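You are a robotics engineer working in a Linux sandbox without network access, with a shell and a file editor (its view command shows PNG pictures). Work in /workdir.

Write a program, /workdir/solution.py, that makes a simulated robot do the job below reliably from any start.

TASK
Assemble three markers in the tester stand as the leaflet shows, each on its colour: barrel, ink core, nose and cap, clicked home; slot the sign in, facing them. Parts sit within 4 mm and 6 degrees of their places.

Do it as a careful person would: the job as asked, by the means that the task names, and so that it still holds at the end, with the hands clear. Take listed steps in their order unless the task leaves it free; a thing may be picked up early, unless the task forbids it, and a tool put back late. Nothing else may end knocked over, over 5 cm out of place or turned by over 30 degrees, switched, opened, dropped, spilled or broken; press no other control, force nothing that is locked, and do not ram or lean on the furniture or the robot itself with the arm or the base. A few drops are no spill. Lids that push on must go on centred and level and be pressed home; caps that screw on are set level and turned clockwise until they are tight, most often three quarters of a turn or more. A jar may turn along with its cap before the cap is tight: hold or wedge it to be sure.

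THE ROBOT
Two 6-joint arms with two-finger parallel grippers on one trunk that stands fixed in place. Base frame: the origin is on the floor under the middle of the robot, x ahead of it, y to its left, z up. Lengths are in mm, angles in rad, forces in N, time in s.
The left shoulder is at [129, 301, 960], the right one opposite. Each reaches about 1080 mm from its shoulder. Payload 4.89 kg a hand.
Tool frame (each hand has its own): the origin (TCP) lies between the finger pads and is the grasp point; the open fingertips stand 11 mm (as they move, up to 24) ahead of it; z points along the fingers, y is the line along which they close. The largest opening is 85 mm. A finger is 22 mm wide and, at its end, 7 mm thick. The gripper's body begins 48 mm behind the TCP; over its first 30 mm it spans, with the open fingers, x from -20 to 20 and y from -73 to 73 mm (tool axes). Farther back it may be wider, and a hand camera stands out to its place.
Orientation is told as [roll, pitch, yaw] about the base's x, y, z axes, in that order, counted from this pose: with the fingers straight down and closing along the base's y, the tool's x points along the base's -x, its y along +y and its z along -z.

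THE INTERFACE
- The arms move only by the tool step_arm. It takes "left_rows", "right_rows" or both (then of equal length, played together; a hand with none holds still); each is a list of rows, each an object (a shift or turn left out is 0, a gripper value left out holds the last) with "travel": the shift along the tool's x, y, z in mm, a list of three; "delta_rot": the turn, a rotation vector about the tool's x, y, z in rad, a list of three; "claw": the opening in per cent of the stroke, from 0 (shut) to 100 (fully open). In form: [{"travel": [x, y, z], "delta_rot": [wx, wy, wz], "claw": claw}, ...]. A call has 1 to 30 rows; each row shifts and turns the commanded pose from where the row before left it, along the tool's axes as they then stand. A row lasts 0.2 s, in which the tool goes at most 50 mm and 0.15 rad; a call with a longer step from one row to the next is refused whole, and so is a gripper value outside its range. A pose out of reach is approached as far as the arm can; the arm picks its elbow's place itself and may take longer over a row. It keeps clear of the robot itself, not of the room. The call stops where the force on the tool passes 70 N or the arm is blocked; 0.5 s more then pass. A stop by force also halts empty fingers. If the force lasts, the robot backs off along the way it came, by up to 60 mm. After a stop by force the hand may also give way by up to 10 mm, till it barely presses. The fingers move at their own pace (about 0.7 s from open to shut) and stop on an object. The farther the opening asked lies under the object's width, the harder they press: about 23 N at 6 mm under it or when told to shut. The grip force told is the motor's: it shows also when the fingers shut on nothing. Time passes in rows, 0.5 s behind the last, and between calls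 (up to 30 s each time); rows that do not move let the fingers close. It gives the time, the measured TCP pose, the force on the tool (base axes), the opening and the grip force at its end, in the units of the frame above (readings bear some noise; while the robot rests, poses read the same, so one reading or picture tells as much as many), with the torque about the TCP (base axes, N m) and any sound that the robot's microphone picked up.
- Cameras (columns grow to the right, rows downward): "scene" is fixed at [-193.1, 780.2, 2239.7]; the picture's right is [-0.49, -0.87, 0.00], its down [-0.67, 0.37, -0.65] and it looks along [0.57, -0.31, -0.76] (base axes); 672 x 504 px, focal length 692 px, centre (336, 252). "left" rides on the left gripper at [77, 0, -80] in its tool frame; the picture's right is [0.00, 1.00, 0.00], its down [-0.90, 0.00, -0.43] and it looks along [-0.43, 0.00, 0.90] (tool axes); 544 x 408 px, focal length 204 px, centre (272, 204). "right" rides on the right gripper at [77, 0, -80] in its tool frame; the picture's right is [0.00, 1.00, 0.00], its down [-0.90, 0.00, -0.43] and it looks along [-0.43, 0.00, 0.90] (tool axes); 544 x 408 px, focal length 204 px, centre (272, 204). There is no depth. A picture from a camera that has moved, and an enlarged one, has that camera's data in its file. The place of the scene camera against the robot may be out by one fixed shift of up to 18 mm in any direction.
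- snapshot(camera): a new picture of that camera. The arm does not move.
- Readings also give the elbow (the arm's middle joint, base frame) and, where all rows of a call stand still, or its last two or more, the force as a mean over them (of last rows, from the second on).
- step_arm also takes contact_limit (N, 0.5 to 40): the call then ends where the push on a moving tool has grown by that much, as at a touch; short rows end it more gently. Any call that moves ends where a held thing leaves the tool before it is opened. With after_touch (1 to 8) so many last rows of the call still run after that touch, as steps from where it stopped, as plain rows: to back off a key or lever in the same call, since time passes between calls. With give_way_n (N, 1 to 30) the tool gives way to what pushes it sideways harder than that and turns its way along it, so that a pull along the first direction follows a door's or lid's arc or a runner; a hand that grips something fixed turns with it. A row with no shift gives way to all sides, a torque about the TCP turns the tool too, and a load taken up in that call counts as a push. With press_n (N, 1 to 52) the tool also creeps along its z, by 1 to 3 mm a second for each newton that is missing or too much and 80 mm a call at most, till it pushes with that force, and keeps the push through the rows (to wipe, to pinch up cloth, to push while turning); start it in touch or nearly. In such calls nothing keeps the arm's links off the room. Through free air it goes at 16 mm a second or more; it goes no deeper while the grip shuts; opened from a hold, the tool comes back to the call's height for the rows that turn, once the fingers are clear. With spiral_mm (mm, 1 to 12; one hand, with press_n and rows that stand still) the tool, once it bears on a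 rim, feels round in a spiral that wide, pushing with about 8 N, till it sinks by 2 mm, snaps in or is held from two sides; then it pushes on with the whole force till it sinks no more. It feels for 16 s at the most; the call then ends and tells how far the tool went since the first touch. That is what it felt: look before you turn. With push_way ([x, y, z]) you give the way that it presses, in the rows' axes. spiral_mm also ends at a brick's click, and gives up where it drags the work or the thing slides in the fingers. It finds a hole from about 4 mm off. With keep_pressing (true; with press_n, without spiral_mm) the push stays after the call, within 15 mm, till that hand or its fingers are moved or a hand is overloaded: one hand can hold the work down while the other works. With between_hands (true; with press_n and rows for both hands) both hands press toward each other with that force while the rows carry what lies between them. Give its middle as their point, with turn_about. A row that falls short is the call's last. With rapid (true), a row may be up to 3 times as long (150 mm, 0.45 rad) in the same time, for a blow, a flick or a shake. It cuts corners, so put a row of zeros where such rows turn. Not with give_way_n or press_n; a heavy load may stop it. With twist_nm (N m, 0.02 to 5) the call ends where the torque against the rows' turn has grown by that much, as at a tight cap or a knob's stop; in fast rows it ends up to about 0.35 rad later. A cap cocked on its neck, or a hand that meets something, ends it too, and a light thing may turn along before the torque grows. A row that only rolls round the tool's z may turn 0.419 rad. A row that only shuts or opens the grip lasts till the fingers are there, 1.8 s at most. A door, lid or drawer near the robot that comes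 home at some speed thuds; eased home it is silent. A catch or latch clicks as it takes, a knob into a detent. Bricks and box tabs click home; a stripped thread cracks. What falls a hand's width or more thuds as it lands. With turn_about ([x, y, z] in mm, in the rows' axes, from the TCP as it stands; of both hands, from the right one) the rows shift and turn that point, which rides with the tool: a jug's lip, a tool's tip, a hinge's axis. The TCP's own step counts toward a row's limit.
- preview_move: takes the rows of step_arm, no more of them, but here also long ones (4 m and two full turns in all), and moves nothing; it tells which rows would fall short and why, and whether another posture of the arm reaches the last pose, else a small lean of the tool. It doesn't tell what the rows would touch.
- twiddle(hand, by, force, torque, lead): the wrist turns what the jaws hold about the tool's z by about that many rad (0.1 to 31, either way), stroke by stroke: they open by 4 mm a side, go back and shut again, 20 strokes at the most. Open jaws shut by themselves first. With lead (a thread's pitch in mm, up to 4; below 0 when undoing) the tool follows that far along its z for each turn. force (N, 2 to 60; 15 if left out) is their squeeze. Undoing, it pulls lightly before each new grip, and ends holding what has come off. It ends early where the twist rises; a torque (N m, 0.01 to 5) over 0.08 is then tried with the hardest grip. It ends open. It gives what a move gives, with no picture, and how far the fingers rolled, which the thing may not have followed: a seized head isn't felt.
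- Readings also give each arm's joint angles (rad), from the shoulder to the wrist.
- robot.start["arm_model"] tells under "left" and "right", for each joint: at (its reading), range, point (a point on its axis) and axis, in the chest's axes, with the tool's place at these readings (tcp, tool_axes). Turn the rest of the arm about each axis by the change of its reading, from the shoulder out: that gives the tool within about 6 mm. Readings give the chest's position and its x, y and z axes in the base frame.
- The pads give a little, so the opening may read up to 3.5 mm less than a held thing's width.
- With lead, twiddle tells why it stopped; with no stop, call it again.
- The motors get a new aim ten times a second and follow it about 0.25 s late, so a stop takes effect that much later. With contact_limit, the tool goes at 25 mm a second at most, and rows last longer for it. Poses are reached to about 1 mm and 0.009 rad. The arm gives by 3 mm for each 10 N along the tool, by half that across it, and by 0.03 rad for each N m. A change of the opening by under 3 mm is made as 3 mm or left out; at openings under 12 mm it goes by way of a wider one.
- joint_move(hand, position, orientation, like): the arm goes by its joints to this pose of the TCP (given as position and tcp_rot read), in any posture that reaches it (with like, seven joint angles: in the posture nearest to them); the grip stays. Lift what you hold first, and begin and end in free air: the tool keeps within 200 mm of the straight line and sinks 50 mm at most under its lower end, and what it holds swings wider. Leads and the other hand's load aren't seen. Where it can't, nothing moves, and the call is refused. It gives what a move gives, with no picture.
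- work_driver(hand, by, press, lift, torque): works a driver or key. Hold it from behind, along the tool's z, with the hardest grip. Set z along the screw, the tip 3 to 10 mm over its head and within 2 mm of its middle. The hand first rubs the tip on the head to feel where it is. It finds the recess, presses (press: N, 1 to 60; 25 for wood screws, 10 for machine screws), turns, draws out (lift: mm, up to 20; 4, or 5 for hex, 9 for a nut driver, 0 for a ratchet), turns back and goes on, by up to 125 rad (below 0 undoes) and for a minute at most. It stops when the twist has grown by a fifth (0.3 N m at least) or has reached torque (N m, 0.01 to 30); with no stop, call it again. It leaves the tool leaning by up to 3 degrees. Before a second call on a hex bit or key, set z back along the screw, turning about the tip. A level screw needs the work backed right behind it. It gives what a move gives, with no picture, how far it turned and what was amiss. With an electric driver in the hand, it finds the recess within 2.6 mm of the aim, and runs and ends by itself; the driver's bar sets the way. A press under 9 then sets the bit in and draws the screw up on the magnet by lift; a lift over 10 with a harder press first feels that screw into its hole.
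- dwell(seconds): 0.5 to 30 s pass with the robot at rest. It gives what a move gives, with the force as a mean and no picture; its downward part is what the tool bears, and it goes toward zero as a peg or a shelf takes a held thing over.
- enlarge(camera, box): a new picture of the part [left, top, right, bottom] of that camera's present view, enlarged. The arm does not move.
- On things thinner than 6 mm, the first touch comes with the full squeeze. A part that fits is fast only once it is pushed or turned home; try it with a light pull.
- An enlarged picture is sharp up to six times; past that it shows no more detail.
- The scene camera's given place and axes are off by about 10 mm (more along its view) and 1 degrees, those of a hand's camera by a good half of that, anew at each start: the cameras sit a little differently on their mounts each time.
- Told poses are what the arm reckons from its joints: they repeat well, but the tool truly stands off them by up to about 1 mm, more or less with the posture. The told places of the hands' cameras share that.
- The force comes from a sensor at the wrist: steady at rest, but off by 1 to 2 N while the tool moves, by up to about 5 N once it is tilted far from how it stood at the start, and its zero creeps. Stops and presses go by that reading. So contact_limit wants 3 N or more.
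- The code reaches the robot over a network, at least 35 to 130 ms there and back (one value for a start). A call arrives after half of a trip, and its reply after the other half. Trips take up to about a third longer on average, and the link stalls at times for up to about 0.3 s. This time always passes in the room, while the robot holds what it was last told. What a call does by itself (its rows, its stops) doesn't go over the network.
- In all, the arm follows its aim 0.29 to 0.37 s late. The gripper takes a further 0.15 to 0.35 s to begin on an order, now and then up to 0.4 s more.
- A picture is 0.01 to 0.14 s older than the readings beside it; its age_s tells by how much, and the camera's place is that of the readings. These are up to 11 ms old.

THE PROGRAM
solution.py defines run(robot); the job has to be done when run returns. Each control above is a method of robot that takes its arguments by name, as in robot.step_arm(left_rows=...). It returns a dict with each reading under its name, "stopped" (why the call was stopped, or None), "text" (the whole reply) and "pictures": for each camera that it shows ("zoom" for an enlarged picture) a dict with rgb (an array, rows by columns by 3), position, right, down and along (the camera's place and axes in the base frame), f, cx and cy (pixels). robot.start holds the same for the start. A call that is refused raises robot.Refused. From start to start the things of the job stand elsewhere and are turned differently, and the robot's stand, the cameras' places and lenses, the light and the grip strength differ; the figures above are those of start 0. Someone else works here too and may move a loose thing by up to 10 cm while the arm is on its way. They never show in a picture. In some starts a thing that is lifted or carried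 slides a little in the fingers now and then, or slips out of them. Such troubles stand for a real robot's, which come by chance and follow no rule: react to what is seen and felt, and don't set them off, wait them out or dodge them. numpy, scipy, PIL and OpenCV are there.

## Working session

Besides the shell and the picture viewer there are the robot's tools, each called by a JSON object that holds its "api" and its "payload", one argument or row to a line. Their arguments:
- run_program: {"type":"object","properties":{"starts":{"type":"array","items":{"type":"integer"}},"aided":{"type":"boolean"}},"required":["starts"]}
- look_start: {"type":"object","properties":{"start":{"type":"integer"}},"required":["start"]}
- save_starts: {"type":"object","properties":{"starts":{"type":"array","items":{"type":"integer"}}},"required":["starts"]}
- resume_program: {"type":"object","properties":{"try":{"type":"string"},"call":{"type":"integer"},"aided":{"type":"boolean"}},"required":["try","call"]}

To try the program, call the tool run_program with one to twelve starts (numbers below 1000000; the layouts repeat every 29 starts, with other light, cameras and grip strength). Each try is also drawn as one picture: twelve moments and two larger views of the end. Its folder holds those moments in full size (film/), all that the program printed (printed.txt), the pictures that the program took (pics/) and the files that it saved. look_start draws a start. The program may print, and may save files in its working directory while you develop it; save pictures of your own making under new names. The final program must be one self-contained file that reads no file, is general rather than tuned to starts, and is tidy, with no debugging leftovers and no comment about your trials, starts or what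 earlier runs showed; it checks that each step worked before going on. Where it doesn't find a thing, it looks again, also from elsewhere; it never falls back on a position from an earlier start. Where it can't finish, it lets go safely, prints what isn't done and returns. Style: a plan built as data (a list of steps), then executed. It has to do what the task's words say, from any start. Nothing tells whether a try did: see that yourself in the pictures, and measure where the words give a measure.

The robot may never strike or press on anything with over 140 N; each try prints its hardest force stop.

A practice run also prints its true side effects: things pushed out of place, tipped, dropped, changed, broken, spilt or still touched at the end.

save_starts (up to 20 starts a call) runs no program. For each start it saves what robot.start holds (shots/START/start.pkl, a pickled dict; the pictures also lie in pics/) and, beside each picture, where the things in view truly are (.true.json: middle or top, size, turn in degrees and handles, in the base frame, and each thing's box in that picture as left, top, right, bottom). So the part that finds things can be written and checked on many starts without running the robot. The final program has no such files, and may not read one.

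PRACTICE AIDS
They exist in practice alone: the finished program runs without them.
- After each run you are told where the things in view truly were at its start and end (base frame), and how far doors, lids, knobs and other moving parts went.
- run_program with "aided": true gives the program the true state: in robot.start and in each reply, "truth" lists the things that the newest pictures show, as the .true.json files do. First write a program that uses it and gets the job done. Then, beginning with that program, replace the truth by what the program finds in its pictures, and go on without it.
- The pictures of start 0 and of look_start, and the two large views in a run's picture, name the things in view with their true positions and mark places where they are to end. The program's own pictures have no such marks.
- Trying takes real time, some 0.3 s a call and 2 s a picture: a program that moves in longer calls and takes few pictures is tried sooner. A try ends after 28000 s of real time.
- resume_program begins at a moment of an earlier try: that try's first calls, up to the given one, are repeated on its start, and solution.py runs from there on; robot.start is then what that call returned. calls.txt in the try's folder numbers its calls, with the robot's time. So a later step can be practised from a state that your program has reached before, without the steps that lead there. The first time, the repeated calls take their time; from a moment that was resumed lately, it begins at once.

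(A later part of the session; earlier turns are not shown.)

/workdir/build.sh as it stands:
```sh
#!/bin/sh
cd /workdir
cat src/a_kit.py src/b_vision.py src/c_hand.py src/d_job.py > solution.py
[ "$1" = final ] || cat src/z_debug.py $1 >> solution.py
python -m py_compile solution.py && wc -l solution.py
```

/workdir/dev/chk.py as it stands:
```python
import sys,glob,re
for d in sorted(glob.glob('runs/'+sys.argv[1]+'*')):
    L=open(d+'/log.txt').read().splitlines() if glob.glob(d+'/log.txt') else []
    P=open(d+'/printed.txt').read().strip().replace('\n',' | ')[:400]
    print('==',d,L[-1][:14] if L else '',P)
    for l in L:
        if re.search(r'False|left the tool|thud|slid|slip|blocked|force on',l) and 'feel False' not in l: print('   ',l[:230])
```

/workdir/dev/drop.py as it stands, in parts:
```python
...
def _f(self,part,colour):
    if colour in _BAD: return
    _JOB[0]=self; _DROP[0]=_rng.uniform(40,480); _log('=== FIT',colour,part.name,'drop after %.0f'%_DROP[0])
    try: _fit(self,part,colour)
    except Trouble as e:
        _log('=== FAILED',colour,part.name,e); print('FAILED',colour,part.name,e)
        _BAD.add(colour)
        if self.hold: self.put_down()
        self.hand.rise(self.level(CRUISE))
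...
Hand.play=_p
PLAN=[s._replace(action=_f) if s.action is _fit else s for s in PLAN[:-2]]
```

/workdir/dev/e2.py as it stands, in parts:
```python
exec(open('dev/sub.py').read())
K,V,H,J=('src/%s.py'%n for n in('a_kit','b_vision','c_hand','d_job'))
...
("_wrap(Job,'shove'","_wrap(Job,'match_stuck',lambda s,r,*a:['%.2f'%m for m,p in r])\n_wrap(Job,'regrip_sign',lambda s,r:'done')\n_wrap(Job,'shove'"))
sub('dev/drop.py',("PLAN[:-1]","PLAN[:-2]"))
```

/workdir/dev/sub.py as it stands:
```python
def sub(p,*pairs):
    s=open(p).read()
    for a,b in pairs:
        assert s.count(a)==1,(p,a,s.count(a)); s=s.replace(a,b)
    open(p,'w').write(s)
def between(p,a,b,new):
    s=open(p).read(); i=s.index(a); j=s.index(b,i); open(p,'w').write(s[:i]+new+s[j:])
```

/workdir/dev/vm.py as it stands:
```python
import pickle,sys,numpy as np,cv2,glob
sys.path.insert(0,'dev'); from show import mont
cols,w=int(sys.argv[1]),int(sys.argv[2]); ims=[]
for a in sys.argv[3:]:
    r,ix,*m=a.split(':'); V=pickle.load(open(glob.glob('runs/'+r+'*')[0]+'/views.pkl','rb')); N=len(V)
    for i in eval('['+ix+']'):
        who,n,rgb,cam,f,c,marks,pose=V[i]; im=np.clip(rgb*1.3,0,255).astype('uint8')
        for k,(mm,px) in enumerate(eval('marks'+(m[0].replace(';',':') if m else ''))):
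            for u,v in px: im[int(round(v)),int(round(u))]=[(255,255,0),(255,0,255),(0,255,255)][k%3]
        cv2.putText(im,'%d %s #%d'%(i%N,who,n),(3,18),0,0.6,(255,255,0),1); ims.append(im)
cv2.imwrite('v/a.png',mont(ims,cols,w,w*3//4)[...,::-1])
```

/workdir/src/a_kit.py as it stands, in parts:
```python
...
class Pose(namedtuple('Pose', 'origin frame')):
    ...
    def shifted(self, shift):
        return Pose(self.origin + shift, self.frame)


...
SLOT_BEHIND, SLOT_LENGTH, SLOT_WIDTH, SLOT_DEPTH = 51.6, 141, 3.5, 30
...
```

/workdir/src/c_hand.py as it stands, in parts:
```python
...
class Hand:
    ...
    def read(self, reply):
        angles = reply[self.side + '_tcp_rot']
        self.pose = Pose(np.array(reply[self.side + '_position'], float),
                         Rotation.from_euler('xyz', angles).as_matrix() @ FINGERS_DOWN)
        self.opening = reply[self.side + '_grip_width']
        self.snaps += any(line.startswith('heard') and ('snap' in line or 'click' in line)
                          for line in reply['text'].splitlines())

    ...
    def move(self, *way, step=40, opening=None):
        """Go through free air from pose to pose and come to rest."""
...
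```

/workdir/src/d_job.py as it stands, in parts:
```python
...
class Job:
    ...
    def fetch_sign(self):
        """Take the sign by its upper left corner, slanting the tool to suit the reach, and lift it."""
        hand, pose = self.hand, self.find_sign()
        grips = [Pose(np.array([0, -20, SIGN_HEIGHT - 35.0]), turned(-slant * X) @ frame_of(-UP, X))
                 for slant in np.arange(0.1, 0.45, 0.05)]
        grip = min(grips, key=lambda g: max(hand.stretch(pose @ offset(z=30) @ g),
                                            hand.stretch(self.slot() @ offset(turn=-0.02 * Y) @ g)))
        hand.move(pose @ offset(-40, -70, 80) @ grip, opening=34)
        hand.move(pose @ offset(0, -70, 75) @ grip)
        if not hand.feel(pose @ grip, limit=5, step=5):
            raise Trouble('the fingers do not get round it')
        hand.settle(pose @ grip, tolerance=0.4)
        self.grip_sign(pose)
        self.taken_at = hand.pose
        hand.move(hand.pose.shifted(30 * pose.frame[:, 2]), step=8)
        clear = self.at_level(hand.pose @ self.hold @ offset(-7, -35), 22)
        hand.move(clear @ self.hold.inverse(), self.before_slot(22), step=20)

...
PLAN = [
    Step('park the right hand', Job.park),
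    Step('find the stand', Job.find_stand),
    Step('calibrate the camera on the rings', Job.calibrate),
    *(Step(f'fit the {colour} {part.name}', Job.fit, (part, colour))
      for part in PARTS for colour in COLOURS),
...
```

```bash
cd /workdir; python dev/chk.py 020; for d in runs/020*; do echo $d; grep "refine measure_hold" $d/log.txt | awk '{$1="";print}' | sed 's/refine measure_hold//; s/ at .*//' | awk -F'[][]' '{split($2,a," "); if (a[1]^2+a[2]^2+a[3]^2>2) print}'; grep "refine" $d/log.txt | tail -11 | grep -v "measure_place.*deg \[ *-\?0\.[0-9]" | cut -c18-140; done
```

```text
== runs/020_start13  590.3 #334    All steps done.
== runs/020_start17  561.8 #331    All steps done.
== runs/020_start21  572.6 #343    All steps done.
     294.3 #172    lower_in nose False foot 53.5
== runs/020_start23  637.7 #375    The green nose slipped out of the fingers. | The green cap slipped out of the fingers. | All steps done.
     334.6 #192    TEXT ['stopped in row 12 (left hand): the held thing left the tool; the commanded pose is now the measured one']
     483.5 #281    TEXT ['stopped in row 6 (left hand): the held thing left the tool; the commanded pose is now the measured one']
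runs/020_start13
efine measure_place red d [-0.02  0.06  0.  ] deg [ 0. -0.  0.] share 0.99 at [844.22 357.75 793.54]
efine measure_sign yellow d [ 0.41 -0.25 -1.11] deg [-0.06  0.16  0.06] share 1.00 at [902.2  596.61 752.46]
efine hover_sign black d [ 0.32  0.12 -0.  ] deg [0. 0. 0.] share 1.00 at [896.15 370.35 793.54]
efine hover_sign white d [-0.74  0.    0.  ] deg [ 0.  0. -0.] share 1.00 at [886.94 367.75 805.52]
efine hover_sign white d [ 0.    6.18 -0.  ] deg [0. 0. 0.] share 1.00 at [886.93 373.93 805.56]
efine hover_sign black d [ 0.19  0.23 -0.  ] deg [ 0.  0. -0.] share 1.00 at [896.02 370.46 793.54]
efine hover_sign white d [-0.24  0.   -0.  ] deg [ 0.  0. -0.] share 0.84 at [885.33 366.58 805.83]
efine hover_sign white d [-0.  -2.3  0. ] deg [-0. -0. -0.] share 1.00 at [885.33 364.28 805.83]
efine measure_sign yellow d [-0.09 -1.59 -1.21] deg [-0.07 -0.86 -0.07] share 0.87 at [895.74 368.64 762.33]
runs/020_start17
efine measure_place blue d [-0.02  0.35  0.  ] deg [-0. -0. -0.] share 0.98 at [844.88 242.99 793.6 ]
efine measure_place green d [ 0.01 -0.04  0.  ] deg [-0. -0. -0.] share 0.99 at [844.83 300.94 793.6 ]
efine measure_place red d [-0.09 -0.1   0.  ] deg [ 0. -0.  0.] share 0.99 at [844.68 358.84 793.6 ]
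efine measure_sign yellow d [ 1.17 -0.2  -1.28] deg [-0.   -0.13 -0.09] share 0.90 at [903.72 598.05 752.4 ]
efine hover_sign black d [ 0.39  0.21 -0.  ] deg [ 0.  0. -0.] share 1.00 at [896.74 371.71 793.6 ]
efine hover_sign white d [0.01 0.   0.  ] deg [-0.  0.  0.] share 0.99 at [886.72 366.84 805.19]
efine hover_sign white d [ 0.   -0.58  0.  ] deg [-0. -0. -0.] share 1.00 at [886.72 366.26 805.19]
efine measure_sign yellow d [ 1.15  0.11 -0.89] deg [-0.03 -1.5  -0.01] share 0.80 at [897.51 371.61 762.71]
runs/020_start21
 #95  red d [ 2.05 0.16 -1.42] deg [ 0.11 0.14 -0. ] share 0.90
 #118  green d [ 1.29 0.03 -2.11] deg [ 0.07 0.39 -0. ] share 0.90
 #141  blue d [ 1.56 0.17 -1.95] deg [ 0.1 0.21 -0. ] share 0.93
 #196  green d [ 0.37 -0.25 -1.35] deg [0.06 0.27 0. ] share 0.87
 #221  blue d [ 1.33 -0.13 -1.61] deg [0.01 0.28 0. ] share 0.86
efine measure_place blue d [-0.16 -0.15  0.  ] deg [-0. -0.  0.] share 0.99 at [893.62 191.94 792.81]
efine measure_place green d [0.07 0.01 0.  ] deg [ 0. -0. -0.] share 0.99 at [893.66 249.95 792.81]
efine measure_place red d [ 0.04 -0.02  0.  ] deg [ 0. -0. -0.] share 0.97 at [893.68 307.93 792.81]
efine measure_sign yellow d [ 0.3   0.34 -0.43] deg [0.08 0.03 0.07] share 0.89 at [952.32 547.64 752.4 ]
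efine hover_sign black d [ 0.52 -0.08 -0.  ] deg [0. 0. 0.] share 1.00 at [945.75 320.39 792.81]
efine hover_sign white d [-0.03 -0.   -0.  ] deg [-0.  0. -0.] share 0.95 at [935.64 317.08 805.19]
efine hover_sign white d [-0.   -1.08 -0.  ] deg [ 0. -0. -0.] share 1.00 at [935.64 315.99 805.19]
efine measure_sign yellow d [ 0.31  0.86 -0.21] deg [ 0.1  -1.2   0.04] share 0.75 at [945.54 321.33 762.59]
runs/020_start23
 #211  green d [1.11 0.56 0.97] deg [-0.08 0.16 0. ] share 0.92
efine measure_place blue d [-0.04  0.28  0.  ] deg [-0. -0.  0.] share 1.00 at [893.95 242.47 794.03]
efine measure_place green d [-0.01  0.   -0.  ] deg [0. 0. 0.] share 0.99 at [893.92 300.47 794.03]
efine measure_place red d [-0.02  0.01 -0.  ] deg [ 0. -0. -0.] share 0.99 at [893.88 358.48 794.03]
efine measure_sign yellow d [ 0.44 -0.2  -1.61] deg [0.   0.18 0.07] share 1.00 at [951.39 597.36 752.44]
efine hover_sign black d [ 0.51  0.59 -0.  ] deg [ 0.  0. -0.] share 1.00 at [946.   371.58 794.03]
efine hover_sign white d [ 0. -0. -0.] deg [0. 0. 0.] share 0.99 at [937.33 368.25 806.44]
efine hover_sign white d [ 0.   -0.56  0.  ] deg [0. 0. 0.] share 1.00 at [937.33 367.69 806.44]
efine measure_sign yellow d [ 0.17  0.38 -1.76] deg [ 0.01 -0.96  0.  ] share 0.88 at [945.67 371.37 762.27]
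```

```bash
cd /workdir; awk '/look .* measure_sign/{f=1} f' runs/020_start13/log.txt | grep -v "look " | cut -c1-150; awk '{n=substr($2,2)+0} n>=165&&n<=180' runs/020_start21/log.txt | grep -v "look " | cut -c1-150
```

```text
 527.3 #299     refine measure_sign yellow d [ 0.41 -0.25 -1.11] deg [-0.06  0.16  0.06] share 1.00 at [902.2  596.61 752.46]
 537.3 #302    feel True err [-0.9   1.43  1.12] F [-0.2 -0.8  0.9] w 33.7
 543.0 #306    settle err [0.1  0.03 0.12] deg [ 0.07  0.05 -0.01] stretch 747
 544.8 #307    grip 0 w 3.0 f 21.7
 544.8 #308       TRUTH tester sign [894.0, 528.0, 874.0] 4 -90.0
 546.8 #309       TRUTH tester sign [884.0, 299.0, 904.0] 4 -90.0
 550.6 #310       TRUTH tester sign [884.0, 299.0, 893.0] 4 -90.0
 552.1 #310    feel True err [ 0.33 -0.35 -0.13] F [0.  0.  0.5] w 3.0
 552.1 #311     refine hover_sign black d [ 0.32  0.12 -0.  ] deg [0. 0. 0.] share 1.00 at [896.15 370.35 793.54]
 552.1 #311     refine hover_sign white d [-0.74  0.    0.  ] deg [ 0.  0. -0.] share 1.00 at [886.94 367.75 805.52]
 552.1 #311     refine hover_sign white d [ 0.    6.18 -0.  ] deg [0. 0. 0.] share 1.00 at [886.93 373.93 805.56]
 552.1 #312       TRUTH tester sign [884.0, 294.0, 894.0] 4 -90.0
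 553.8 #313       TRUTH tester sign [884.0, 292.0, 887.0] 3 -90.0
 555.9 #313    feel False err [ 0.49  0.12 14.24] F [ 0.   0.  -0.5] w 3.0
 555.9 #314       TRUTH tester sign [881.0, 294.0, 884.0] 4 -90.0
 557.3 #314    grip 13 w 12.9 f 0.0
 557.3 #315       TRUTH tester sign [885.0, 294.0, 884.0] 2 -90.0
 559.4 #315    grip 0 w 3.0 f 21.8
 559.4 #316       TRUTH tester sign [883.0, 295.0, 895.0] 2 -90.0
 561.2 #316    regrip_sign done
 562.2 #317    feel True err [-0.91 -0.55  0.33] F [ 0.  -0.1 -0.3] w 3.0
 562.2 #318     refine hover_sign black d [ 0.19  0.23 -0.  ] deg [ 0.  0. -0.] share 1.00 at [896.02 370.46 793.54]
 562.2 #318     refine hover_sign white d [-0.24  0.   -0.  ] deg [ 0.  0. -0.] share 0.84 at [885.33 366.58 805.83]
 562.2 #318     refine hover_sign white d [-0.  -2.3  0. ] deg [-0. -0. -0.] share 1.00 at [885.33 364.28 805.83]
 562.2 #319       TRUTH tester sign [895.0, 303.0, 889.0] 3 -90.0
 569.6 #323    settle err [-0.42 -0.33 -0.09] deg [-0.27  0.24  0.04] stretch 753
 569.6 #324       TRUTH tester sign [894.0, 302.0, 883.0] 3 -90.0
 571.2 #324    feel True err [ 0.16  0.03 -0.27] F [ 0.2 -0.3  0.3] w 3.0
 571.2 #325       TRUTH tester sign [894.0, 305.0, 883.0] 3 -90.0
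 572.4 #325    feel True err [-0.14 -0.07 -0.37] F [ 0.2 -0.2  0.4] w 3.0
 572.4 #326       TRUTH tester sign [894.0, 300.0, 878.0] 1 -90.0
 574.0 #326    feel True err [-0.26  0.21  1.03] F [-0.5  0.5  0.2] w 3.0
 574.0 #327       TRUTH tester sign [895.0, 299.0, 854.0] 1 -90.0
 577.7 #327    feel False err [ 0.04 -0.49  2.03] F [-0.4  0.1  0.9] w 3.0
 577.7 #327    lower_sign True foot -29.5
 579.3 #328    grip 25 w 24.8 f 0.0
 590.3 #334     refine measure_sign yellow d [-0.09 -1.59 -1.21] deg [-0.07 -0.86 -0.07] share 0.87 at [895.74 368.64 762.33]
 279.5 #165       TRUTH red marker nose [828.0, 309.0, 919.0] 1 -90.0
 285.4 #166       TRUTH red marker nose [902.0, 308.0, 919.0] 1 -89.0
 287.5 #167     refine measure_hold red d [ 0.4   0.05 -0.61] deg [-0.07  0.13 -0.  ] share 0.85 at [902.73 307.96 895.02]
 287.5 #168     refine measure_place red d [-0.07 -0.16 -0.  ] deg [ 0. -0.  0.] share 0.99 at [893.82 307.96 792.81]
 287.5 #168     refine measure_place red d [-0.37 -0.06 -0.12] deg [ 0.5  -0.68 -0.  ] share 0.86 at [893.45 307.9  792.69]
 287.5 #169       TRUTH red marker nose [892.0, 308.0, 887.0] 1 -90.0
 289.4 #169    settle err [-0.22  0.43  0.04] deg [0.09 0.07 0.09] stretch 722
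 289.4 #170       TRUTH red marker nose [892.0, 308.0, 871.0] 1 -90.0
 291.6 #170    feel False err [0.6  0.2  7.71] F [0.8 0.3 0.9] w 21.1
 293.1 #171    press 8 z 875.2 F [1.4 0.6 8.7] snaps 0
 294.3 #172    feel False err [0.1  0.   7.03] F [ 0.9 -0.1  1. ] w 21.1
 294.3 #172    lower_in nose False foot 53.5
 294.3 #173       TRUTH red marker nose [892.0, 308.0, 919.0] 2 -90.0
 295.8 #174       TRUTH red marker nose [900.0, 307.0, 920.0] 2 -90.0
 297.1 #175     refine measure_hold red d [ 0.72 -0.05 -0.78] deg [-0.04 -0.5  -0.  ] share 0.86 at [902.6  306.75 895.44]
 297.1 #176     refine measure_place red d [-0.22 -0.15 -0.  ] deg [ 0. -0. -0.] share 0.99 at [893.6  307.81 792.81]
 297.1 #176     refine measure_place red d [-0.28 -0.26  0.08] deg [0.18 0.19 0.  ] share 0.85 at [893.32 307.56 792.89]
 297.1 #177       TRUTH red marker nose [892.0, 308.0, 889.0] 2 -90.0
 299.0 #177    settle err [0.27 0.41 0.33] deg [0.01 0.   0.07] stretch 725
 299.0 #178       TRUTH red marker nose [891.0, 308.0, 864.0] 2 -90.0
 301.5 #178    feel True err [-0.5   0.    0.11] F [1.  0.1 0.5] w 21.1
 301.5 #178    lower_in nose True foot 46.6
 301.5 #179       TRUTH red marker nose [894.0, 308.0, 862.0] 0 -90.0
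 304.2 #179    TEXT ['heard: snap']
 304.2 #179    press 22 z 866.9 F [ 0.9  0.  21.4] snaps 1
 306.6 #180    grip 41 w 41.2 f 0.1
```

```bash
cd /workdir; python - <<'E'
exec(open('dev/sub.py').read())
sub('src/d_job.py',("hand.move(hand.pose.shifted(30 * pose.frame[:, 2]), step=8)","hand.move(hand.pose.shifted((SLOT_DEPTH + 4) * pose.frame[:, 2]), step=8)"))
sub('dev/drop.py',("_rng.uniform(40,480)","_rng.uniform(5,520)"),("for s in PLAN[:-2]]","for s in PLAN]"))
E
./build.sh dev/drop.py
```

```text
1477 solution.py
```

{"api": "run_program", "payload": {
  "starts": [12,15,21,11,19],
  "aided": true
}}

```text
start 12: the program ran to its end; ended at 839 s after 503 calls; force stops 0; side effects: none; picture: runs/021_start12/film.png
truly, at the start (base frame, mm): red marker barrel middle [820.0, 450.0, 796.0], turned -90.0 degrees; red ink core middle [745.0, 530.0, 800.0], turned -90.0 degrees; green marker barrel middle [670.0, 450.0, 796.0], turned -90.0 degrees; green ink core middle [820.0, 530.0, 800.0], turned -90.0 degrees; blue marker barrel middle [745.0, 450.0, 796.0], turned -90.0 degrees; blue ink core middle [670.0, 530.0, 800.0], turned -90.0 degrees; tester sign middle [896.0, 477.0, 844.0], turned -90.0 degrees; red marker nose middle [820.0, 50.0, 783.0], turned -90.0 degrees; red jumbo cap middle [670.0, -30.0, 782.0], turned -90.0 degrees; green marker nose middle [745.0, 50.0, 783.0], turned -90.0 degrees; green jumbo cap middle [820.0, -30.0, 782.0], turned -90.0 degrees; blue marker nose middle [670.0, 50.0, 783.0], turned -90.0 degrees; blue jumbo cap middle [745.0, -30.0, 782.0], turned -90.0 degrees; marker kit board middle [785.0, 250.0, 757.0], turned -90.0 degrees
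truly, at the end (base frame, mm): red marker barrel middle [845.0, 309.0, 806.0], turned -90.0 degrees; red ink core middle [844.0, 309.0, 814.0], turned 76.0 degrees; green marker barrel middle [844.0, 250.0, 806.0], turned -89.0 degrees; green ink core middle [844.0, 251.0, 814.0], turned -91.0 degrees; blue marker barrel middle [844.0, 193.0, 806.0], turned -91.0 degrees; blue ink core middle [845.0, 193.0, 814.0], turned -90.0 degrees; tester sign middle [894.0, 251.0, 854.0], turned -90.0 degrees; red marker nose middle [845.0, 309.0, 863.0], turned -90.0 degrees; red jumbo cap middle [845.0, 309.0, 876.0], turned -91.0 degrees; green marker nose middle [844.0, 250.0, 863.0], turned -90.0 degrees; green jumbo cap middle [844.0, 250.0, 876.0], turned -90.0 degrees; blue marker nose middle [806.0, 192.0, 771.0], turned -89.0 degrees; blue jumbo cap middle [745.0, -30.0, 782.0], turned -90.0 degrees; marker kit board middle [785.0, 250.0, 757.0], turned -90.0 degrees; tester stand middle [863.0, 250.0, 771.0], turned -90.0 degrees
The red barrel slipped out of the fingers.
The green barrel slipped out of the fingers.
The blue barrel slipped out of the fingers.
The red ink core slipped out of the fingers.
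The green ink core slipped out of the fingers.
The blue ink core slipped out of the fingers.
The red nose slipped out of the fingers.
The blue nose slipped out of the fingers.
FAILED blue nose it lies where the fingers cannot get at it
The red cap slipped out of the fingers.
The green cap slipped out of the fingers.
All steps done.

start 15: the program ran to its end; ended at 1013 s after 630 calls; force stops 0; side effects: none; picture: runs/021_start15/film.png
truly, at the start (base frame, mm): red marker barrel middle [820.0, 500.0, 796.0], turned -90.0 degrees; red ink core middle [745.0, 580.0, 800.0], turned -90.0 degrees; green marker barrel middle [670.0, 500.0, 796.0], turned -90.0 degrees; green ink core middle [820.0, 580.0, 800.0], turned -90.0 degrees; blue marker barrel middle [745.0, 500.0, 796.0], turned -90.0 degrees; blue ink core middle [670.0, 580.0, 800.0], turned -90.0 degrees; tester sign middle [896.0, 527.0, 844.0], turned -90.0 degrees; red marker nose middle [820.0, 100.0, 783.0], turned -90.0 degrees; red jumbo cap middle [670.0, 20.0, 782.0], turned -90.0 degrees; green marker nose middle [745.0, 100.0, 783.0], turned -90.0 degrees; green jumbo cap middle [820.0, 20.0, 782.0], turned -90.0 degrees; blue marker nose middle [670.0, 100.0, 783.0], turned -90.0 degrees; blue jumbo cap middle [745.0, 20.0, 782.0], turned -90.0 degrees; marker kit board middle [785.0, 300.0, 757.0], turned -90.0 degrees
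truly, at the end (base frame, mm): red marker barrel middle [845.0, 358.0, 806.0], turned -90.0 degrees; red ink core middle [845.0, 358.0, 814.0], turned -91.0 degrees; green marker barrel middle [845.0, 300.0, 806.0], turned -90.0 degrees; green ink core middle [845.0, 300.0, 814.0], turned 15.0 degrees; blue marker barrel middle [845.0, 242.0, 806.0], turned -91.0 degrees; blue ink core middle [845.0, 242.0, 814.0], turned -90.0 degrees; tester sign middle [894.0, 301.0, 854.0], turned -90.0 degrees; red marker nose middle [845.0, 358.0, 863.0], turned -148.0 degrees; red jumbo cap middle [845.0, 358.0, 876.0], turned -90.0 degrees; green marker nose middle [845.0, 300.0, 863.0], turned -90.0 degrees; green jumbo cap middle [845.0, 300.0, 876.0], turned -90.0 degrees; blue marker nose middle [845.0, 242.0, 863.0], turned -75.0 degrees; blue jumbo cap middle [845.0, 242.0, 876.0], turned 43.0 degrees; marker kit board middle [785.0, 300.0, 757.0], turned -90.0 degrees; tester stand middle [863.0, 300.0, 771.0], turned -90.0 degrees
The red barrel slipped out of the fingers.
The green barrel slipped out of the fingers.
The blue barrel slipped out of the fingers.
The red ink core slipped out of the fingers.
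The green ink core slipped out of the fingers.
The blue ink core slipped out of the fingers.
The red nose slipped out of the fingers.
The green nose slipped out of the fingers.
The blue nose slipped out of the fingers.
The red cap slipped out of the fingers.
The green cap slipped out of the fingers.
The blue cap slipped out of the fingers.
All steps done.

start 21: the program ran to its end; ended at 1061 s after 631 calls; force stops 0; side effects: none; picture: runs/021_start21/film.png
truly, at the start (base frame, mm): red marker barrel middle [870.0, 450.0, 796.0], turned -90.0 degrees; red ink core middle [795.0, 530.0, 800.0], turned -90.0 degrees; green marker barrel middle [720.0, 450.0, 796.0], turned -90.0 degrees; green ink core middle [870.0, 530.0, 800.0], turned -90.0 degrees; blue marker barrel middle [795.0, 450.0, 796.0], turned -90.0 degrees; blue ink core middle [720.0, 530.0, 800.0], turned -90.0 degrees; tester sign middle [946.0, 477.0, 844.0], turned -90.0 degrees; red marker nose middle [870.0, 50.0, 783.0], turned -90.0 degrees; red jumbo cap middle [720.0, -30.0, 782.0], turned -90.0 degrees; green marker nose middle [795.0, 50.0, 783.0], turned -90.0 degrees; green jumbo cap middle [870.0, -30.0, 782.0], turned -90.0 degrees; blue marker nose middle [720.0, 50.0, 783.0], turned -90.0 degrees; blue jumbo cap middle [795.0, -30.0, 782.0], turned -90.0 degrees
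truly, at the end (base frame, mm): red marker barrel middle [894.0, 308.0, 806.0], turned 75.0 degrees; red ink core middle [895.0, 308.0, 814.0], turned -88.0 degrees; green marker barrel middle [894.0, 250.0, 806.0], turned -89.0 degrees; green ink core middle [893.0, 250.0, 814.0], turned -90.0 degrees; blue marker barrel middle [894.0, 192.0, 806.0], turned -91.0 degrees; blue ink core middle [893.0, 192.0, 814.0], turned -91.0 degrees; tester sign middle [952.0, 477.0, 844.0], turned -90.0 degrees; red marker nose middle [894.0, 308.0, 863.0], turned -92.0 degrees; red jumbo cap middle [894.0, 308.0, 876.0], turned -90.0 degrees; green marker nose middle [894.0, 250.0, 863.0], turned -173.0 degrees; green jumbo cap middle [894.0, 250.0, 876.0], turned 75.0 degrees; blue marker nose middle [894.0, 192.0, 863.0], turned -38.0 degrees; blue jumbo cap middle [894.0, 192.0, 876.0], turned -106.0 degrees; marker kit board middle [835.0, 250.0, 757.0], turned -90.0 degrees; tester stand middle [913.0, 250.0, 771.0], turned -90.0 degrees
The red barrel slipped out of the fingers.
The green barrel slipped out of the fingers.
The blue barrel slipped out of the fingers.
The red ink core slipped out of the fingers.
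The green ink core slipped out of the fingers.
The blue ink core slipped out of the fingers.
The red nose slipped out of the fingers.
The green nose slipped out of the fingers.
The blue nose slipped out of the fingers.
The red cap slipped out of the fingers.
The green cap slipped out of the fingers.
The blue cap slipped out of the fingers.
Could not slot the sign in: a place that the hand has to go to is out of reach.
Not done: slot the sign in.

start 11: the program ran to its end; ended at 573 s after 354 calls; force stops 0; side effects: none; picture: runs/021_start11/film.png
truly, at the start (base frame, mm): red marker barrel middle [820.0, 550.0, 796.0], turned -90.0 degrees; red ink core middle [745.0, 630.0, 800.0], turned -90.0 degrees; green marker barrel middle [670.0, 550.0, 796.0], turned -90.0 degrees; green ink core middle [820.0, 630.0, 800.0], turned -90.0 degrees; blue marker barrel middle [745.0, 550.0, 796.0], turned -90.0 degrees; blue ink core middle [670.0, 630.0, 800.0], turned -90.0 degrees; tester sign middle [896.0, 577.0, 844.0], turned -90.0 degrees; red marker nose middle [820.0, 150.0, 783.0], turned -90.0 degrees; red jumbo cap middle [670.0, 70.0, 782.0], turned -90.0 degrees; green marker nose middle [745.0, 150.0, 783.0], turned -90.0 degrees; green jumbo cap middle [820.0, 70.0, 782.0], turned -90.0 degrees; blue marker nose middle [670.0, 150.0, 783.0], turned -90.0 degrees; blue jumbo cap middle [745.0, 70.0, 782.0], turned -90.0 degrees
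truly, at the end (base frame, mm): red marker barrel middle [844.0, 408.0, 806.0], turned -91.0 degrees; red ink core middle [844.0, 408.0, 814.0], turned -89.0 degrees; green marker barrel middle [845.0, 350.0, 806.0], turned -90.0 degrees; green ink core middle [844.0, 350.0, 814.0], turned -90.0 degrees; blue marker barrel middle [844.0, 292.0, 806.0], turned -90.0 degrees; blue ink core middle [844.0, 292.0, 814.0], turned -89.0 degrees; tester sign middle [896.0, 577.0, 844.0], turned -90.0 degrees; red marker nose middle [844.0, 408.0, 863.0], turned -75.0 degrees; red jumbo cap middle [670.0, 70.0, 782.0], turned -90.0 degrees; green marker nose middle [961.0, 350.0, 749.0], turned -95.0 degrees; green jumbo cap middle [820.0, 70.0, 782.0], turned -90.0 degrees; blue marker nose middle [670.0, 150.0, 783.0], turned -90.0 degrees; blue jumbo cap middle [745.0, 70.0, 782.0], turned -90.0 degrees; marker kit board middle [785.0, 350.0, 757.0], turned -90.0 degrees; tester stand middle [863.0, 350.0, 771.0], turned -90.0 degrees
The red barrel slipped out of the fingers.
The green barrel slipped out of the fingers.
The blue barrel slipped out of the fingers.
The red ink core slipped out of the fingers.
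The green ink core slipped out of the fingers.
The blue ink core slipped out of the fingers.
The red nose slipped out of the fingers.
The green nose slipped out of the fingers.
FAILED green nose a place that the hand has to go to is out of reach
Could not fit the green nose: a place that the hand has to go to is out of reach.
Not done: fit the green nose; fit the blue nose; fit the red cap; fit the green cap; fit the blue cap; check the markers; slot the sign in.

start 19: the program ran to its end; ended at 988 s after 605 calls; force stops 0; side effects: none; picture: runs/021_start19/film.png
truly, at the start (base frame, mm): red marker barrel middle [870.0, 450.0, 796.0], turned -90.0 degrees; red ink core middle [795.0, 530.0, 800.0], turned -90.0 degrees; green marker barrel middle [720.0, 450.0, 796.0], turned -90.0 degrees; green ink core middle [870.0, 530.0, 800.0], turned -90.0 degrees; blue marker barrel middle [795.0, 450.0, 796.0], turned -90.0 degrees; blue ink core middle [720.0, 530.0, 800.0], turned -90.0 degrees; tester sign middle [946.0, 477.0, 844.0], turned -90.0 degrees; red marker nose middle [870.0, 50.0, 783.0], turned -90.0 degrees; red jumbo cap middle [720.0, -30.0, 782.0], turned -90.0 degrees; green marker nose middle [795.0, 50.0, 783.0], turned -90.0 degrees; green jumbo cap middle [870.0, -30.0, 782.0], turned -90.0 degrees; blue marker nose middle [720.0, 50.0, 783.0], turned -90.0 degrees; blue jumbo cap middle [795.0, -30.0, 782.0], turned -90.0 degrees
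truly, at the end (base frame, mm): red marker barrel middle [895.0, 308.0, 806.0], turned -150.0 degrees; red ink core middle [895.0, 308.0, 814.0], turned -101.0 degrees; green marker barrel middle [894.0, 250.0, 806.0], turned -93.0 degrees; green ink core middle [894.0, 250.0, 814.0], turned -94.0 degrees; blue marker barrel middle [894.0, 192.0, 806.0], turned -115.0 degrees; blue ink core middle [894.0, 192.0, 814.0], turned -90.0 degrees; tester sign middle [944.0, 251.0, 854.0], turned -90.0 degrees; red marker nose middle [895.0, 308.0, 863.0], turned -90.0 degrees; red jumbo cap middle [895.0, 308.0, 876.0], turned 15.0 degrees; green marker nose middle [894.0, 250.0, 863.0], turned 17.0 degrees; green jumbo cap middle [894.0, 250.0, 876.0], turned -89.0 degrees; blue marker nose middle [894.0, 192.0, 863.0], turned -90.0 degrees; blue jumbo cap middle [894.0, 192.0, 876.0], turned -91.0 degrees; marker kit board middle [835.0, 250.0, 757.0], turned -90.0 degrees; tester stand middle [913.0, 250.0, 771.0], turned -90.0 degrees
The red barrel slipped out of the fingers.
The red barrel slipped out of the fingers.
The green barrel slipped out of the fingers.
The blue barrel slipped out of the fingers.
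The blue barrel slipped out of the fingers.
The red ink core slipped out of the fingers.
The green ink core slipped out of the fingers.
The blue ink core slipped out of the fingers.
The red nose slipped out of the fingers.
The green nose slipped out of the fingers.
The red cap slipped out of the fingers.
The red cap slipped out of the fingers.
The red cap slipped out of the fingers.
The green cap slipped out of the fingers.
The blue cap slipped out of the fingers.
All steps done.
```

```bash
cd /workdir; python dev/rec.py 021 | cut -c1-420
```

```text
== runs/021_start11
#17 redbarrel: DROP[778 408 930] s0.80 T[778,408,792] t0 axis z1.00 at [778, 409, 792] n114 T l0.94 ex0.1
#60 greenbarrel: DROP[777 349 882] s0.72 T[778,380,792] t0 axis z1.00 at [778, 381, 792] n125 T l0.96 ex0.0
#97 bluebarrel: DROP[778 308 866] s0.78 T[780,360,792] t0 axis z1.00 at [780, 361, 792] n127 T l1.00 ex0.6
#134 redcore: DROP[744 630 884] s0.58 TNone axis z1.00 at [744, 630, 801] n120 T l0.82 ex-0.9
#173 greencore: DROP[819 629 884] s0.53 TNone axis z1.00 at [820, 630, 801] n91 T l0.83 ex-0.0
#211 bluecore: DROP[780 350 885] s0.91 T[780,384,796] t0 axis z1.00 at [780, 384, 796] n117 T l1.00 ex-0.1
#253 rednose: DROP[779 327 811] s0.91 T[787,321,758] t103 axis z-0.23 at [786, 321, 758] n8 F l0.84 s0.97 T[731,364,758] t103 axis z-0.23 at [731, 365, 758] n27 T l1.00 P ex-0.4
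#317 greennose: DROP[844 351 891] exNone s0.11 s0.78 T[961,350,749] t103 axis z-0.25 at [962, 350, 749] n1 F l1.00 #351:close_on! #352 FAILED green nose a place that the hand has to go to is out of reach T[961,350,749] t103
== runs/021_start12
#18 redbarrel: DROP[779 323 867] s0.84 T[780,368,792] t0 axis z1.00 at [779, 368, 792] n111 T l0.99 ex0.0
#58 greenbarrel: DROP[778 355 867] s0.70 T[752,389,792] t0 axis z1.00 at [752, 390, 792] n112 T l0.91 ex-0.4
#96 bluebarrel: DROP[778 304 865] s0.86 T[780,349,792] t0 axis z1.00 at [779, 349, 792] n116 T l0.99 ex0.4
#134 redcore: DROP[775 389 883] s0.96 T[808,387,755] t90 axis z0.00 at [808, 387, 756] n2 F l1.00 #158:close_on! s0.81 T[839,384,755] t90 axis z-0.00 at [838, 384, 756] n6 F l0.89 s0.95 T[730,290,755] t90 axis z-0.00 at [729, 290, 755] n10 T l1.00 ex-0.3
#205 greencore: DROP[803 464 884] s0.65 T[811,494,796] t0 axis z1.00 at [810, 494, 796] n95 T l0.86 ex-0.4
#246 bluecore: DROP[778 250 884] s0.93 T[778,278,796] t0 axis z1.00 at [778, 278, 796] n121 T l1.00 ex0.3
#285 rednose: DROP[779 147 811] s0.93 T[792,105,771] t0 axis z1.00 at [792, 105, 771] n70 T l1.00 P ex-0.5
#327 greennose: P ex-0.5
#348 bluenose: DROP[822 192 923] exNone s0.58 T[806,192,771] t0 axis z-1.00 at [806, 192, 743] n0 None #370 FAILED blue nose it lies where the fingers cannot get at it T[806,192,771] t0
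#370 redcap: DROP[780 307 824] s0.91 T[780,262,770] t0 axis z1.00 at [780, 263, 770] n86 T l0.99 P ex-0.6
#413 greencap: DROP[777 131 825] s0.86 T[793,72,770] t0 axis z1.00 at [793, 72, 769] n88 T l0.81 P ex-0.6
== runs/021_start15
#18 redbarrel: DROP[785 433 866] s0.63 T[802,465,792] t0 axis z1.00 at [801, 465, 792] n98 T l0.96 ex0.3
#61 greenbarrel: DROP[779 299 899] s0.72 T[779,322,792] t0 axis z1.00 at [779, 322, 791] n126 T l0.95 ex0.6
#97 bluebarrel: DROP[778 290 866] s0.90 T[780,340,792] t0 axis z1.00 at [779, 340, 793] n124 T l0.99 ex0.7
#140 redcore: DROP[814 357 984] exNone s0.85 T[786,358,796] t0 axis z1.00 at [786, 357, 796] n118 T l0.92 ex-0.5
#185 greencore: DROP[807 533 884] s0.89 T[801,519,781] t90 axis z-0.01 at [800, 519, 783] n32 F l1.00 s0.94 T[729,340,755] t90 axis z0.00 at [728, 340, 755] n11 T l1.00 ex0.0
#244 bluecore: DROP[735 484 884] s0.89 T[716,511,822] t0 axis z1.00 at [716, 511, 822] n133 T l1.00 ex-0.4
#285 rednose: DROP[778 358 810] s0.97 T[784,347,758] t103 axis z-0.22 at [783, 347, 758] n8 T l0.66 P #327:lower_in! P #336:lower_in! P #347:lower_in! P #355:lower_in! P ex-0.4
#367 greennose: DROP[778 299 906] s0.70 T[782,290,771] t0 axis z1.00 at [782, 290, 771] n53 T l0.98 P ex-0.5
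#408 bluenose: DROP[766 171 810] s0.94 T[723,139,771] t0 axis z1.00 at [722, 139, 771] n105 T l1.00 P ex-0.4
#447 redcap: DROP[779 309 824] s0.89 T[779,260,770] t0 axis z1.00 at [779, 260, 770] n89 T l1.00 P ex-0.4
#489 greencap: DROP[782 163 824] s0.83 T[794,113,770] t0 axis z1.00 at [794, 113, 769] n93 T l0.90 P ex-0.4
#531 bluecap: DROP[778 240 961] s0.82 T[776,285,760] t90 axis z-0.01 at [774, 286, 761] n8 F l0.89 s0.87 T[732,295,760] t90 axis z0.02 at [732, 295, 761] n34 T l0.89 P ex-0.4
== runs/021_start19
#18 redbarrel: DROP[828 354 865] s0.78 T[844,400,792] t0 axis z1.00 at [844, 399, 792] n100 T l0.94 (left) s0.77 T[789,271,792] t0 axis z1.00 at [788, 270, 793] n126 T l0.92 ex0.1
#73 greenbarrel: DROP[829 355 866] s0.73 T[807,387,792] t0 axis z1.00 at [807, 387, 792] n115 T l0.91 ex0.2
#110 bluebarrel: DROP[828 272 866] s0.86 T[829,331,792] t0 axis z1.00 at [829, 331, 792] n117 T l0.97 (left) s0.84 T[786,260,792] t0 axis z1.00 at [786, 260, 792] n126 T l0.93 ex0.7
#163 redcore: DROP[827 343 884] s0.86 T[830,366,796] t0 axis z1.00 at [829, 366, 796] n114 T l1.00 ex-0.0
#205 greencore: DROP[827 250 938] s0.82 T[827,250,796] t0 axis z1.00 at [827, 250, 796] n114 T l0.91 ex-0.2
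#244 bluecore: DROP[829 191 985] s0.92 T[831,191,796] t0 axis z1.00 at [830, 191, 796] n111 T l0.95 ex0.0
#281 rednose: DROP[827 308 859] s0.85 T[829,306,771] t0 axis z1.00 at [829, 306, 771] n69 T l1.00 P ex-0.2
#324 greennose: DROP[901 249 924] exNone s- s0.11 s- s0.93 T[779,287,758] t103 axis z-0.21 at [779, 287, 758] n25 T l1.00 P ex-0.1
#379 bluenose: P ex-0.1
#401 redcap: DROP[828 307 891] s0.83 T[830,308,770] t0 axis z1.00 at [829, 307, 770] n82 T l0.99 (left) s0.97 T[814,291,770] t0 axis z1.00 at [814, 291, 770] n102 T l0.99 (left) s0.87 T[822,314,760] t90 axis z-0.02 at [822, 314, 760] n20 T l0.89 P ex-0.3
#479 greencap: DROP[823 198 825] s0.76 T[828,138,770] t0 axis z1.00 at [827, 138, 770] n92 T l0.97 P ex-0.2
#520 bluecap: DROP[795 -30 824] s0.82 TNone axis z1.00 at [795, -31, 782] n97 T l0.99 P ex-0.2
== runs/021_start21
#17 redbarrel: DROP[901 308 930] exNone s0.23 s0.43 s0.86 T[810,309,760] t90 axis z-0.03 at [809, 309, 759] n16 F l1.00 s0.79 T[782,275,760] t90 axis z-0.00 at [782, 274, 760] n30 T l0.99 ex0.0
#91 greenbarrel: DROP[829 250 929] s0.64 T[830,251,792] t0 axis z1.00 at [830, 251, 791] n119 T l0.97 ex0.3
#129 bluebarrel: DROP[829 192 866] s0.76 T[829,257,792] t0 axis z1.00 at [829, 257, 792] n121 T l0.99 ex0.0
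#168 redcore: DROP[811 454 884] s0.79 T[804,485,796] t0 axis z1.00 at [805, 485, 795] n114 T l1.00 ex-0.8
#210 greencore: DROP[829 250 957] s0.78 T[829,250,796] t0 axis z1.00 at [829, 250, 795] n112 T l0.88 ex-0.6
#249 bluecore: DROP[828 191 884] s0.91 T[830,224,796] t0 axis z1.00 at [830, 224, 795] n109 T l1.00 ex-1.2
#290 rednose: DROP[885 308 923] exNone s0.78 T[848,311,771] t0 axis z1.00 at [848, 311, 771] n17 T l0.77 P #332:lower_in! P ex-0.9
#346 greennose: DROP[829 175 812] s0.90 T[830,171,758] t103 axis z-0.26 at [830, 171, 757] n13 F l0.97 s0.91 T[777,260,758] t103 axis z-0.26 at [776, 260, 757] n27 T l1.00 P ex-0.9
#403 bluenose: DROP[780 94 810] s0.94 T[778,85,758] t103 axis z-0.24 at [778, 85, 757] n9 F l1.00 #433:close_on! s0.96 T[776,83,758] t100 axis z-0.24 at [776, 84, 757] n12 F l1.00 s0.97 T[789,261,758] t103 axis z-0.25 at [789, 261, 757] n27 T l1.00 P ex-0.7
#484 redcap: DROP[828 161 824] s0.90 T[820,115,770] t0 axis z1.00 at [820, 115, 769] n97 T l0.95 P ex-0.9
#528 greencap: DROP[837 82 825] s0.86 T[819,33,760] t90 axis z0.01 at [819, 33, 759] n9 F l0.87 s0.83 T[780,255,760] t91 axis z0.02 at [779, 255, 759] n34 T l0.84 P ex-0.8
#586 bluecap: DROP[892 192 928] ex0.3 P ex-0.6
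```

```bash
cd /workdir; grep -n -B12 "TRUTH tester sign" runs/021_start21/log.txt | cut -c1-170 | head -40; tail -8 runs/021_start21/log.txt | cut -c1-170; echo; tail -14 runs/021_start11/log.txt | cut -c1-220; grep -B4 "search_loose" runs/021_start12/log.txt | awk '{n=substr($2,2)+0} n>=360&&n<=370' | cut -c1-200
```

```text
424- 600.1 #364    loose_grips nose n 13 axis [ 0.02  0.97 -0.26] at [829.84 170.94 756.53] direct False toolz [ 0.01  0.49 -0.87]
425- 607.4 #367    look 92 lies_as_seen
426- 607.4 #367     refine lies_as_seen green d [ 0.41 -0.53 -0.57] deg [-1.29 -1.27 -0.  ] share 0.97 at [829.67 148.99 761.84]
427- 610.3 #368    feel True err [ 0.11  0.21 -0.73] F [-0.2 -0.5  0.5] w 33.5
428- 611.7 #369    settle err [ 0.21  0.21 -0.43] deg [-0.08  0.02  0.06] stretch 753
429- 613.2 #370    grip 0 w 20.8 f 41.9
430- 613.2 #370    close_on True
431- 613.2 #371       TRUTH green marker nose [830.0, 171.0, 783.0] 103 64.0
432- 614.9 #372       TRUTH green marker nose [779.0, 276.0, 851.0] 89 -13.0
433- 618.0 #373       TRUTH green marker nose [778.0, 259.0, 779.0] 88 -16.0
434- 619.9 #374       TRUTH green marker nose [779.0, 258.0, 761.0] 89 -13.0
435- 622.4 #374    feel False err [ 0.41 -0.27  4.63] F [-0.1 -0.9  1. ] w 20.8
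436: 622.4 #375       TRUTH tester sign [952.0, 477.0, 844.0] 0 -90.0
1043.8 #620     refine measure_place green d [-0.04 -0.38 -0.08] deg [ 0.14 -0.52  0.  ] share 1.00 at [893.68 249.86 792.75]
1043.8 #621    look 149 measure_place
1043.8 #621     refine measure_place red d [-0.01 -0.03  0.  ] deg [ 0. -0.  0.] share 1.00 at [893.68 308.21 792.83]
1043.8 #621     refine measure_place red d [ 0.31 -0.3  -0.06] deg [ 0.13 -0.29 -0.  ] share 0.92 at [893.99 307.91 792.77]
1047.7 #624    look 150 overview
1049.7 #626    look 151 measure_sign
1052.2 #628    look 152 measure_sign
1052.2 #628     refine measure_sign yellow d [-0.43 -0.15 -0.32] deg [ 0.13 -0.02  0.27] share 0.99 at [951.81 547.33 752.21]

 550.3 #341    look 85 measure_loose
 553.0 #343    look 86 measure_loose
 553.0 #343     search_loose near [825. 350. 759.] 0.6s [('0.11', [-0.98, -0.13, 0.12]), ('0.08', [-0.87, 0.0, -0.48]), ('0.08', [-0.68, 0.01, -0.73]), ('0.08', [-0.17, 0.2, -0.97])]
 553.0 #343    match_stuck []
 556.1 #345    look 87 measure_loose
 558.6 #347    look 88 measure_loose
 558.6 #347     search_loose near [865. 350. 759.] 0.7s [('0.78', [0.97, -0.09, -0.25]), ('0.78', [0.97, -0.08, -0.24]), ('0.77', [0.97, -0.08, -0.24]), ('0.75', [0.97, -0.08, -0.24])]
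 558.6 #347    match_stuck []
 558.6 #347    loose_grips nose n 1 axis [ 0.97 -0.09 -0.25] at [961.61 350.33 748.83] direct False toolz [ 0.13 -0.01 -0.99]
 564.2 #350    look 89 lies_as_seen
 564.2 #350     refine lies_as_seen green d [ 0.28 -0.56 -0.26] deg [-0.12 -0.51  0.  ] share 1.00 at [940.   351.67 754.03]
 566.4 #351    feel False err [ 0.1   0.42 23.84] F [ 0.3 -0.6  0.3] w 32.8
 566.4 #351    close_on False
 568.1 #352 === FAILED green nose a place that the hand has to go to is out of reach
 615.2 #363    excess blue nose None
 618.5 #366    look 91 overview
 620.6 #368    look 92 measure_loose
 623.0 #370    look 93 measure_loose
 623.0 #370     search_loose near [811. 192. 759.] 0.3s [('0.58', [0.04, 0.03, -1.0]), ('0.58', [0.03, 0.03, -1.0]), ('0.57', [0.03, 0.03, -1.0]), ('0.52', [-0.05, 0.03, -1.0])]
```

```bash
cd /workdir; python dev/vm.py 3 480 "021_start12:92,93" "021_start11:87,88,89" "021_start21:151"; for d in runs/01[6-9]* runs/02*; do grep -B3 "TRUTH tester sign.* 0 -90" $d/log.txt | head -4 | cut -c1-120 | grep -v "lower_sign\|feel True" | sed "s|^|$d|" ; done | head -40; grep -n "^37[3-6] \|^#\?37[3-6]" runs/021_start21/calls.txt | cut -c1-300
```

```text
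runs/017_start14 407.9 #231       TRUTH red ink core [729.0, 263.0, 765.0] 90 0.0
runs/017_start14 409.8 #231    feel False err [ 0.24  0.34 13.66] F [0.  0.  0.2] w 12.0
runs/017_start14 409.8 #232       TRUTH red ink core [729.0, 264.0, 755.0] 90 0.0
runs/017_start14 409.8 #232       TRUTH tester sign [903.0, 527.0, 844.0] 0 -90.0
runs/019_start12 617.6 #369       TRUTH green marker nose [729.0, 262.0, 779.0] 89 0.0
runs/019_start12 619.5 #370       TRUTH green marker nose [728.0, 261.0, 760.0] 89 0.0
runs/019_start12 621.8 #370    feel False err [-0.16  0.03  4.81] F [-0.2  1.9  1. ] w 20.4
runs/019_start12 621.8 #371       TRUTH tester sign [903.0, 477.0, 844.0] 0 -90.0
runs/019_start15 720.6 #465       TRUTH blue jumbo cap [728.0, 290.0, 780.0] 89 -180.0
runs/019_start15 723.7 #466       TRUTH blue jumbo cap [729.0, 290.0, 765.0] 89 -180.0
runs/019_start15 725.7 #466    feel False err [ 0.29 -0.94  8.57] F [0.  0.9 0.6] w 21.6
runs/019_start15 725.7 #467       TRUTH tester sign [903.0, 527.0, 844.0] 0 -90.0
runs/019_start211010.5 #628       TRUTH blue jumbo cap [780.0, 258.0, 780.0] 89 0.0
runs/019_start211012.6 #629       TRUTH blue jumbo cap [781.0, 259.0, 766.0] 89 0.0
runs/019_start211014.7 #629    feel False err [-0.05  0.37  9.03] F [-0.1  0.9  1.5] w 22.3
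runs/019_start211014.7 #630       TRUTH tester sign [952.0, 477.0, 844.0] 0 -90.0
runs/021_start12 262.8 #166     search_loose near [832. 387. 759.] 0.6s [('0.81', [-0.66, 0.75, 0.0]), ('0.81', [-0.66, 0.75, 0.0]), ('0
runs/021_start12 262.8 #166    match_stuck ['0.04', '0.11', '0.00', '0.00']
runs/021_start12 262.8 #166    loose_grips ink core n 6 axis [ 0.66 -0.75 -0.  ] at [838.21 383.9  755.82] direct False toolz [-0.  0. -
runs/021_start12 268.7 #168       TRUTH tester sign [903.0, 477.0, 844.0] 0 -90.0
runs/021_start21 618.0 #373       TRUTH green marker nose [778.0, 259.0, 779.0] 88 -16.0
runs/021_start21 619.9 #374       TRUTH green marker nose [779.0, 258.0, 761.0] 89 -13.0
runs/021_start21 622.4 #374    feel False err [ 0.41 -0.27  4.63] F [-0.1 -0.9  1. ] w 20.8
runs/021_start21 622.4 #375       TRUTH tester sign [952.0, 477.0, 844.0] 0 -90.0
373:373 619.9 s step_arm
374:374 622.4 s step_arm
375:375 623.7 s step_arm
376:376 625.8 s step_armgrep: runs/018_start14/log.txt: No such file or directory
```

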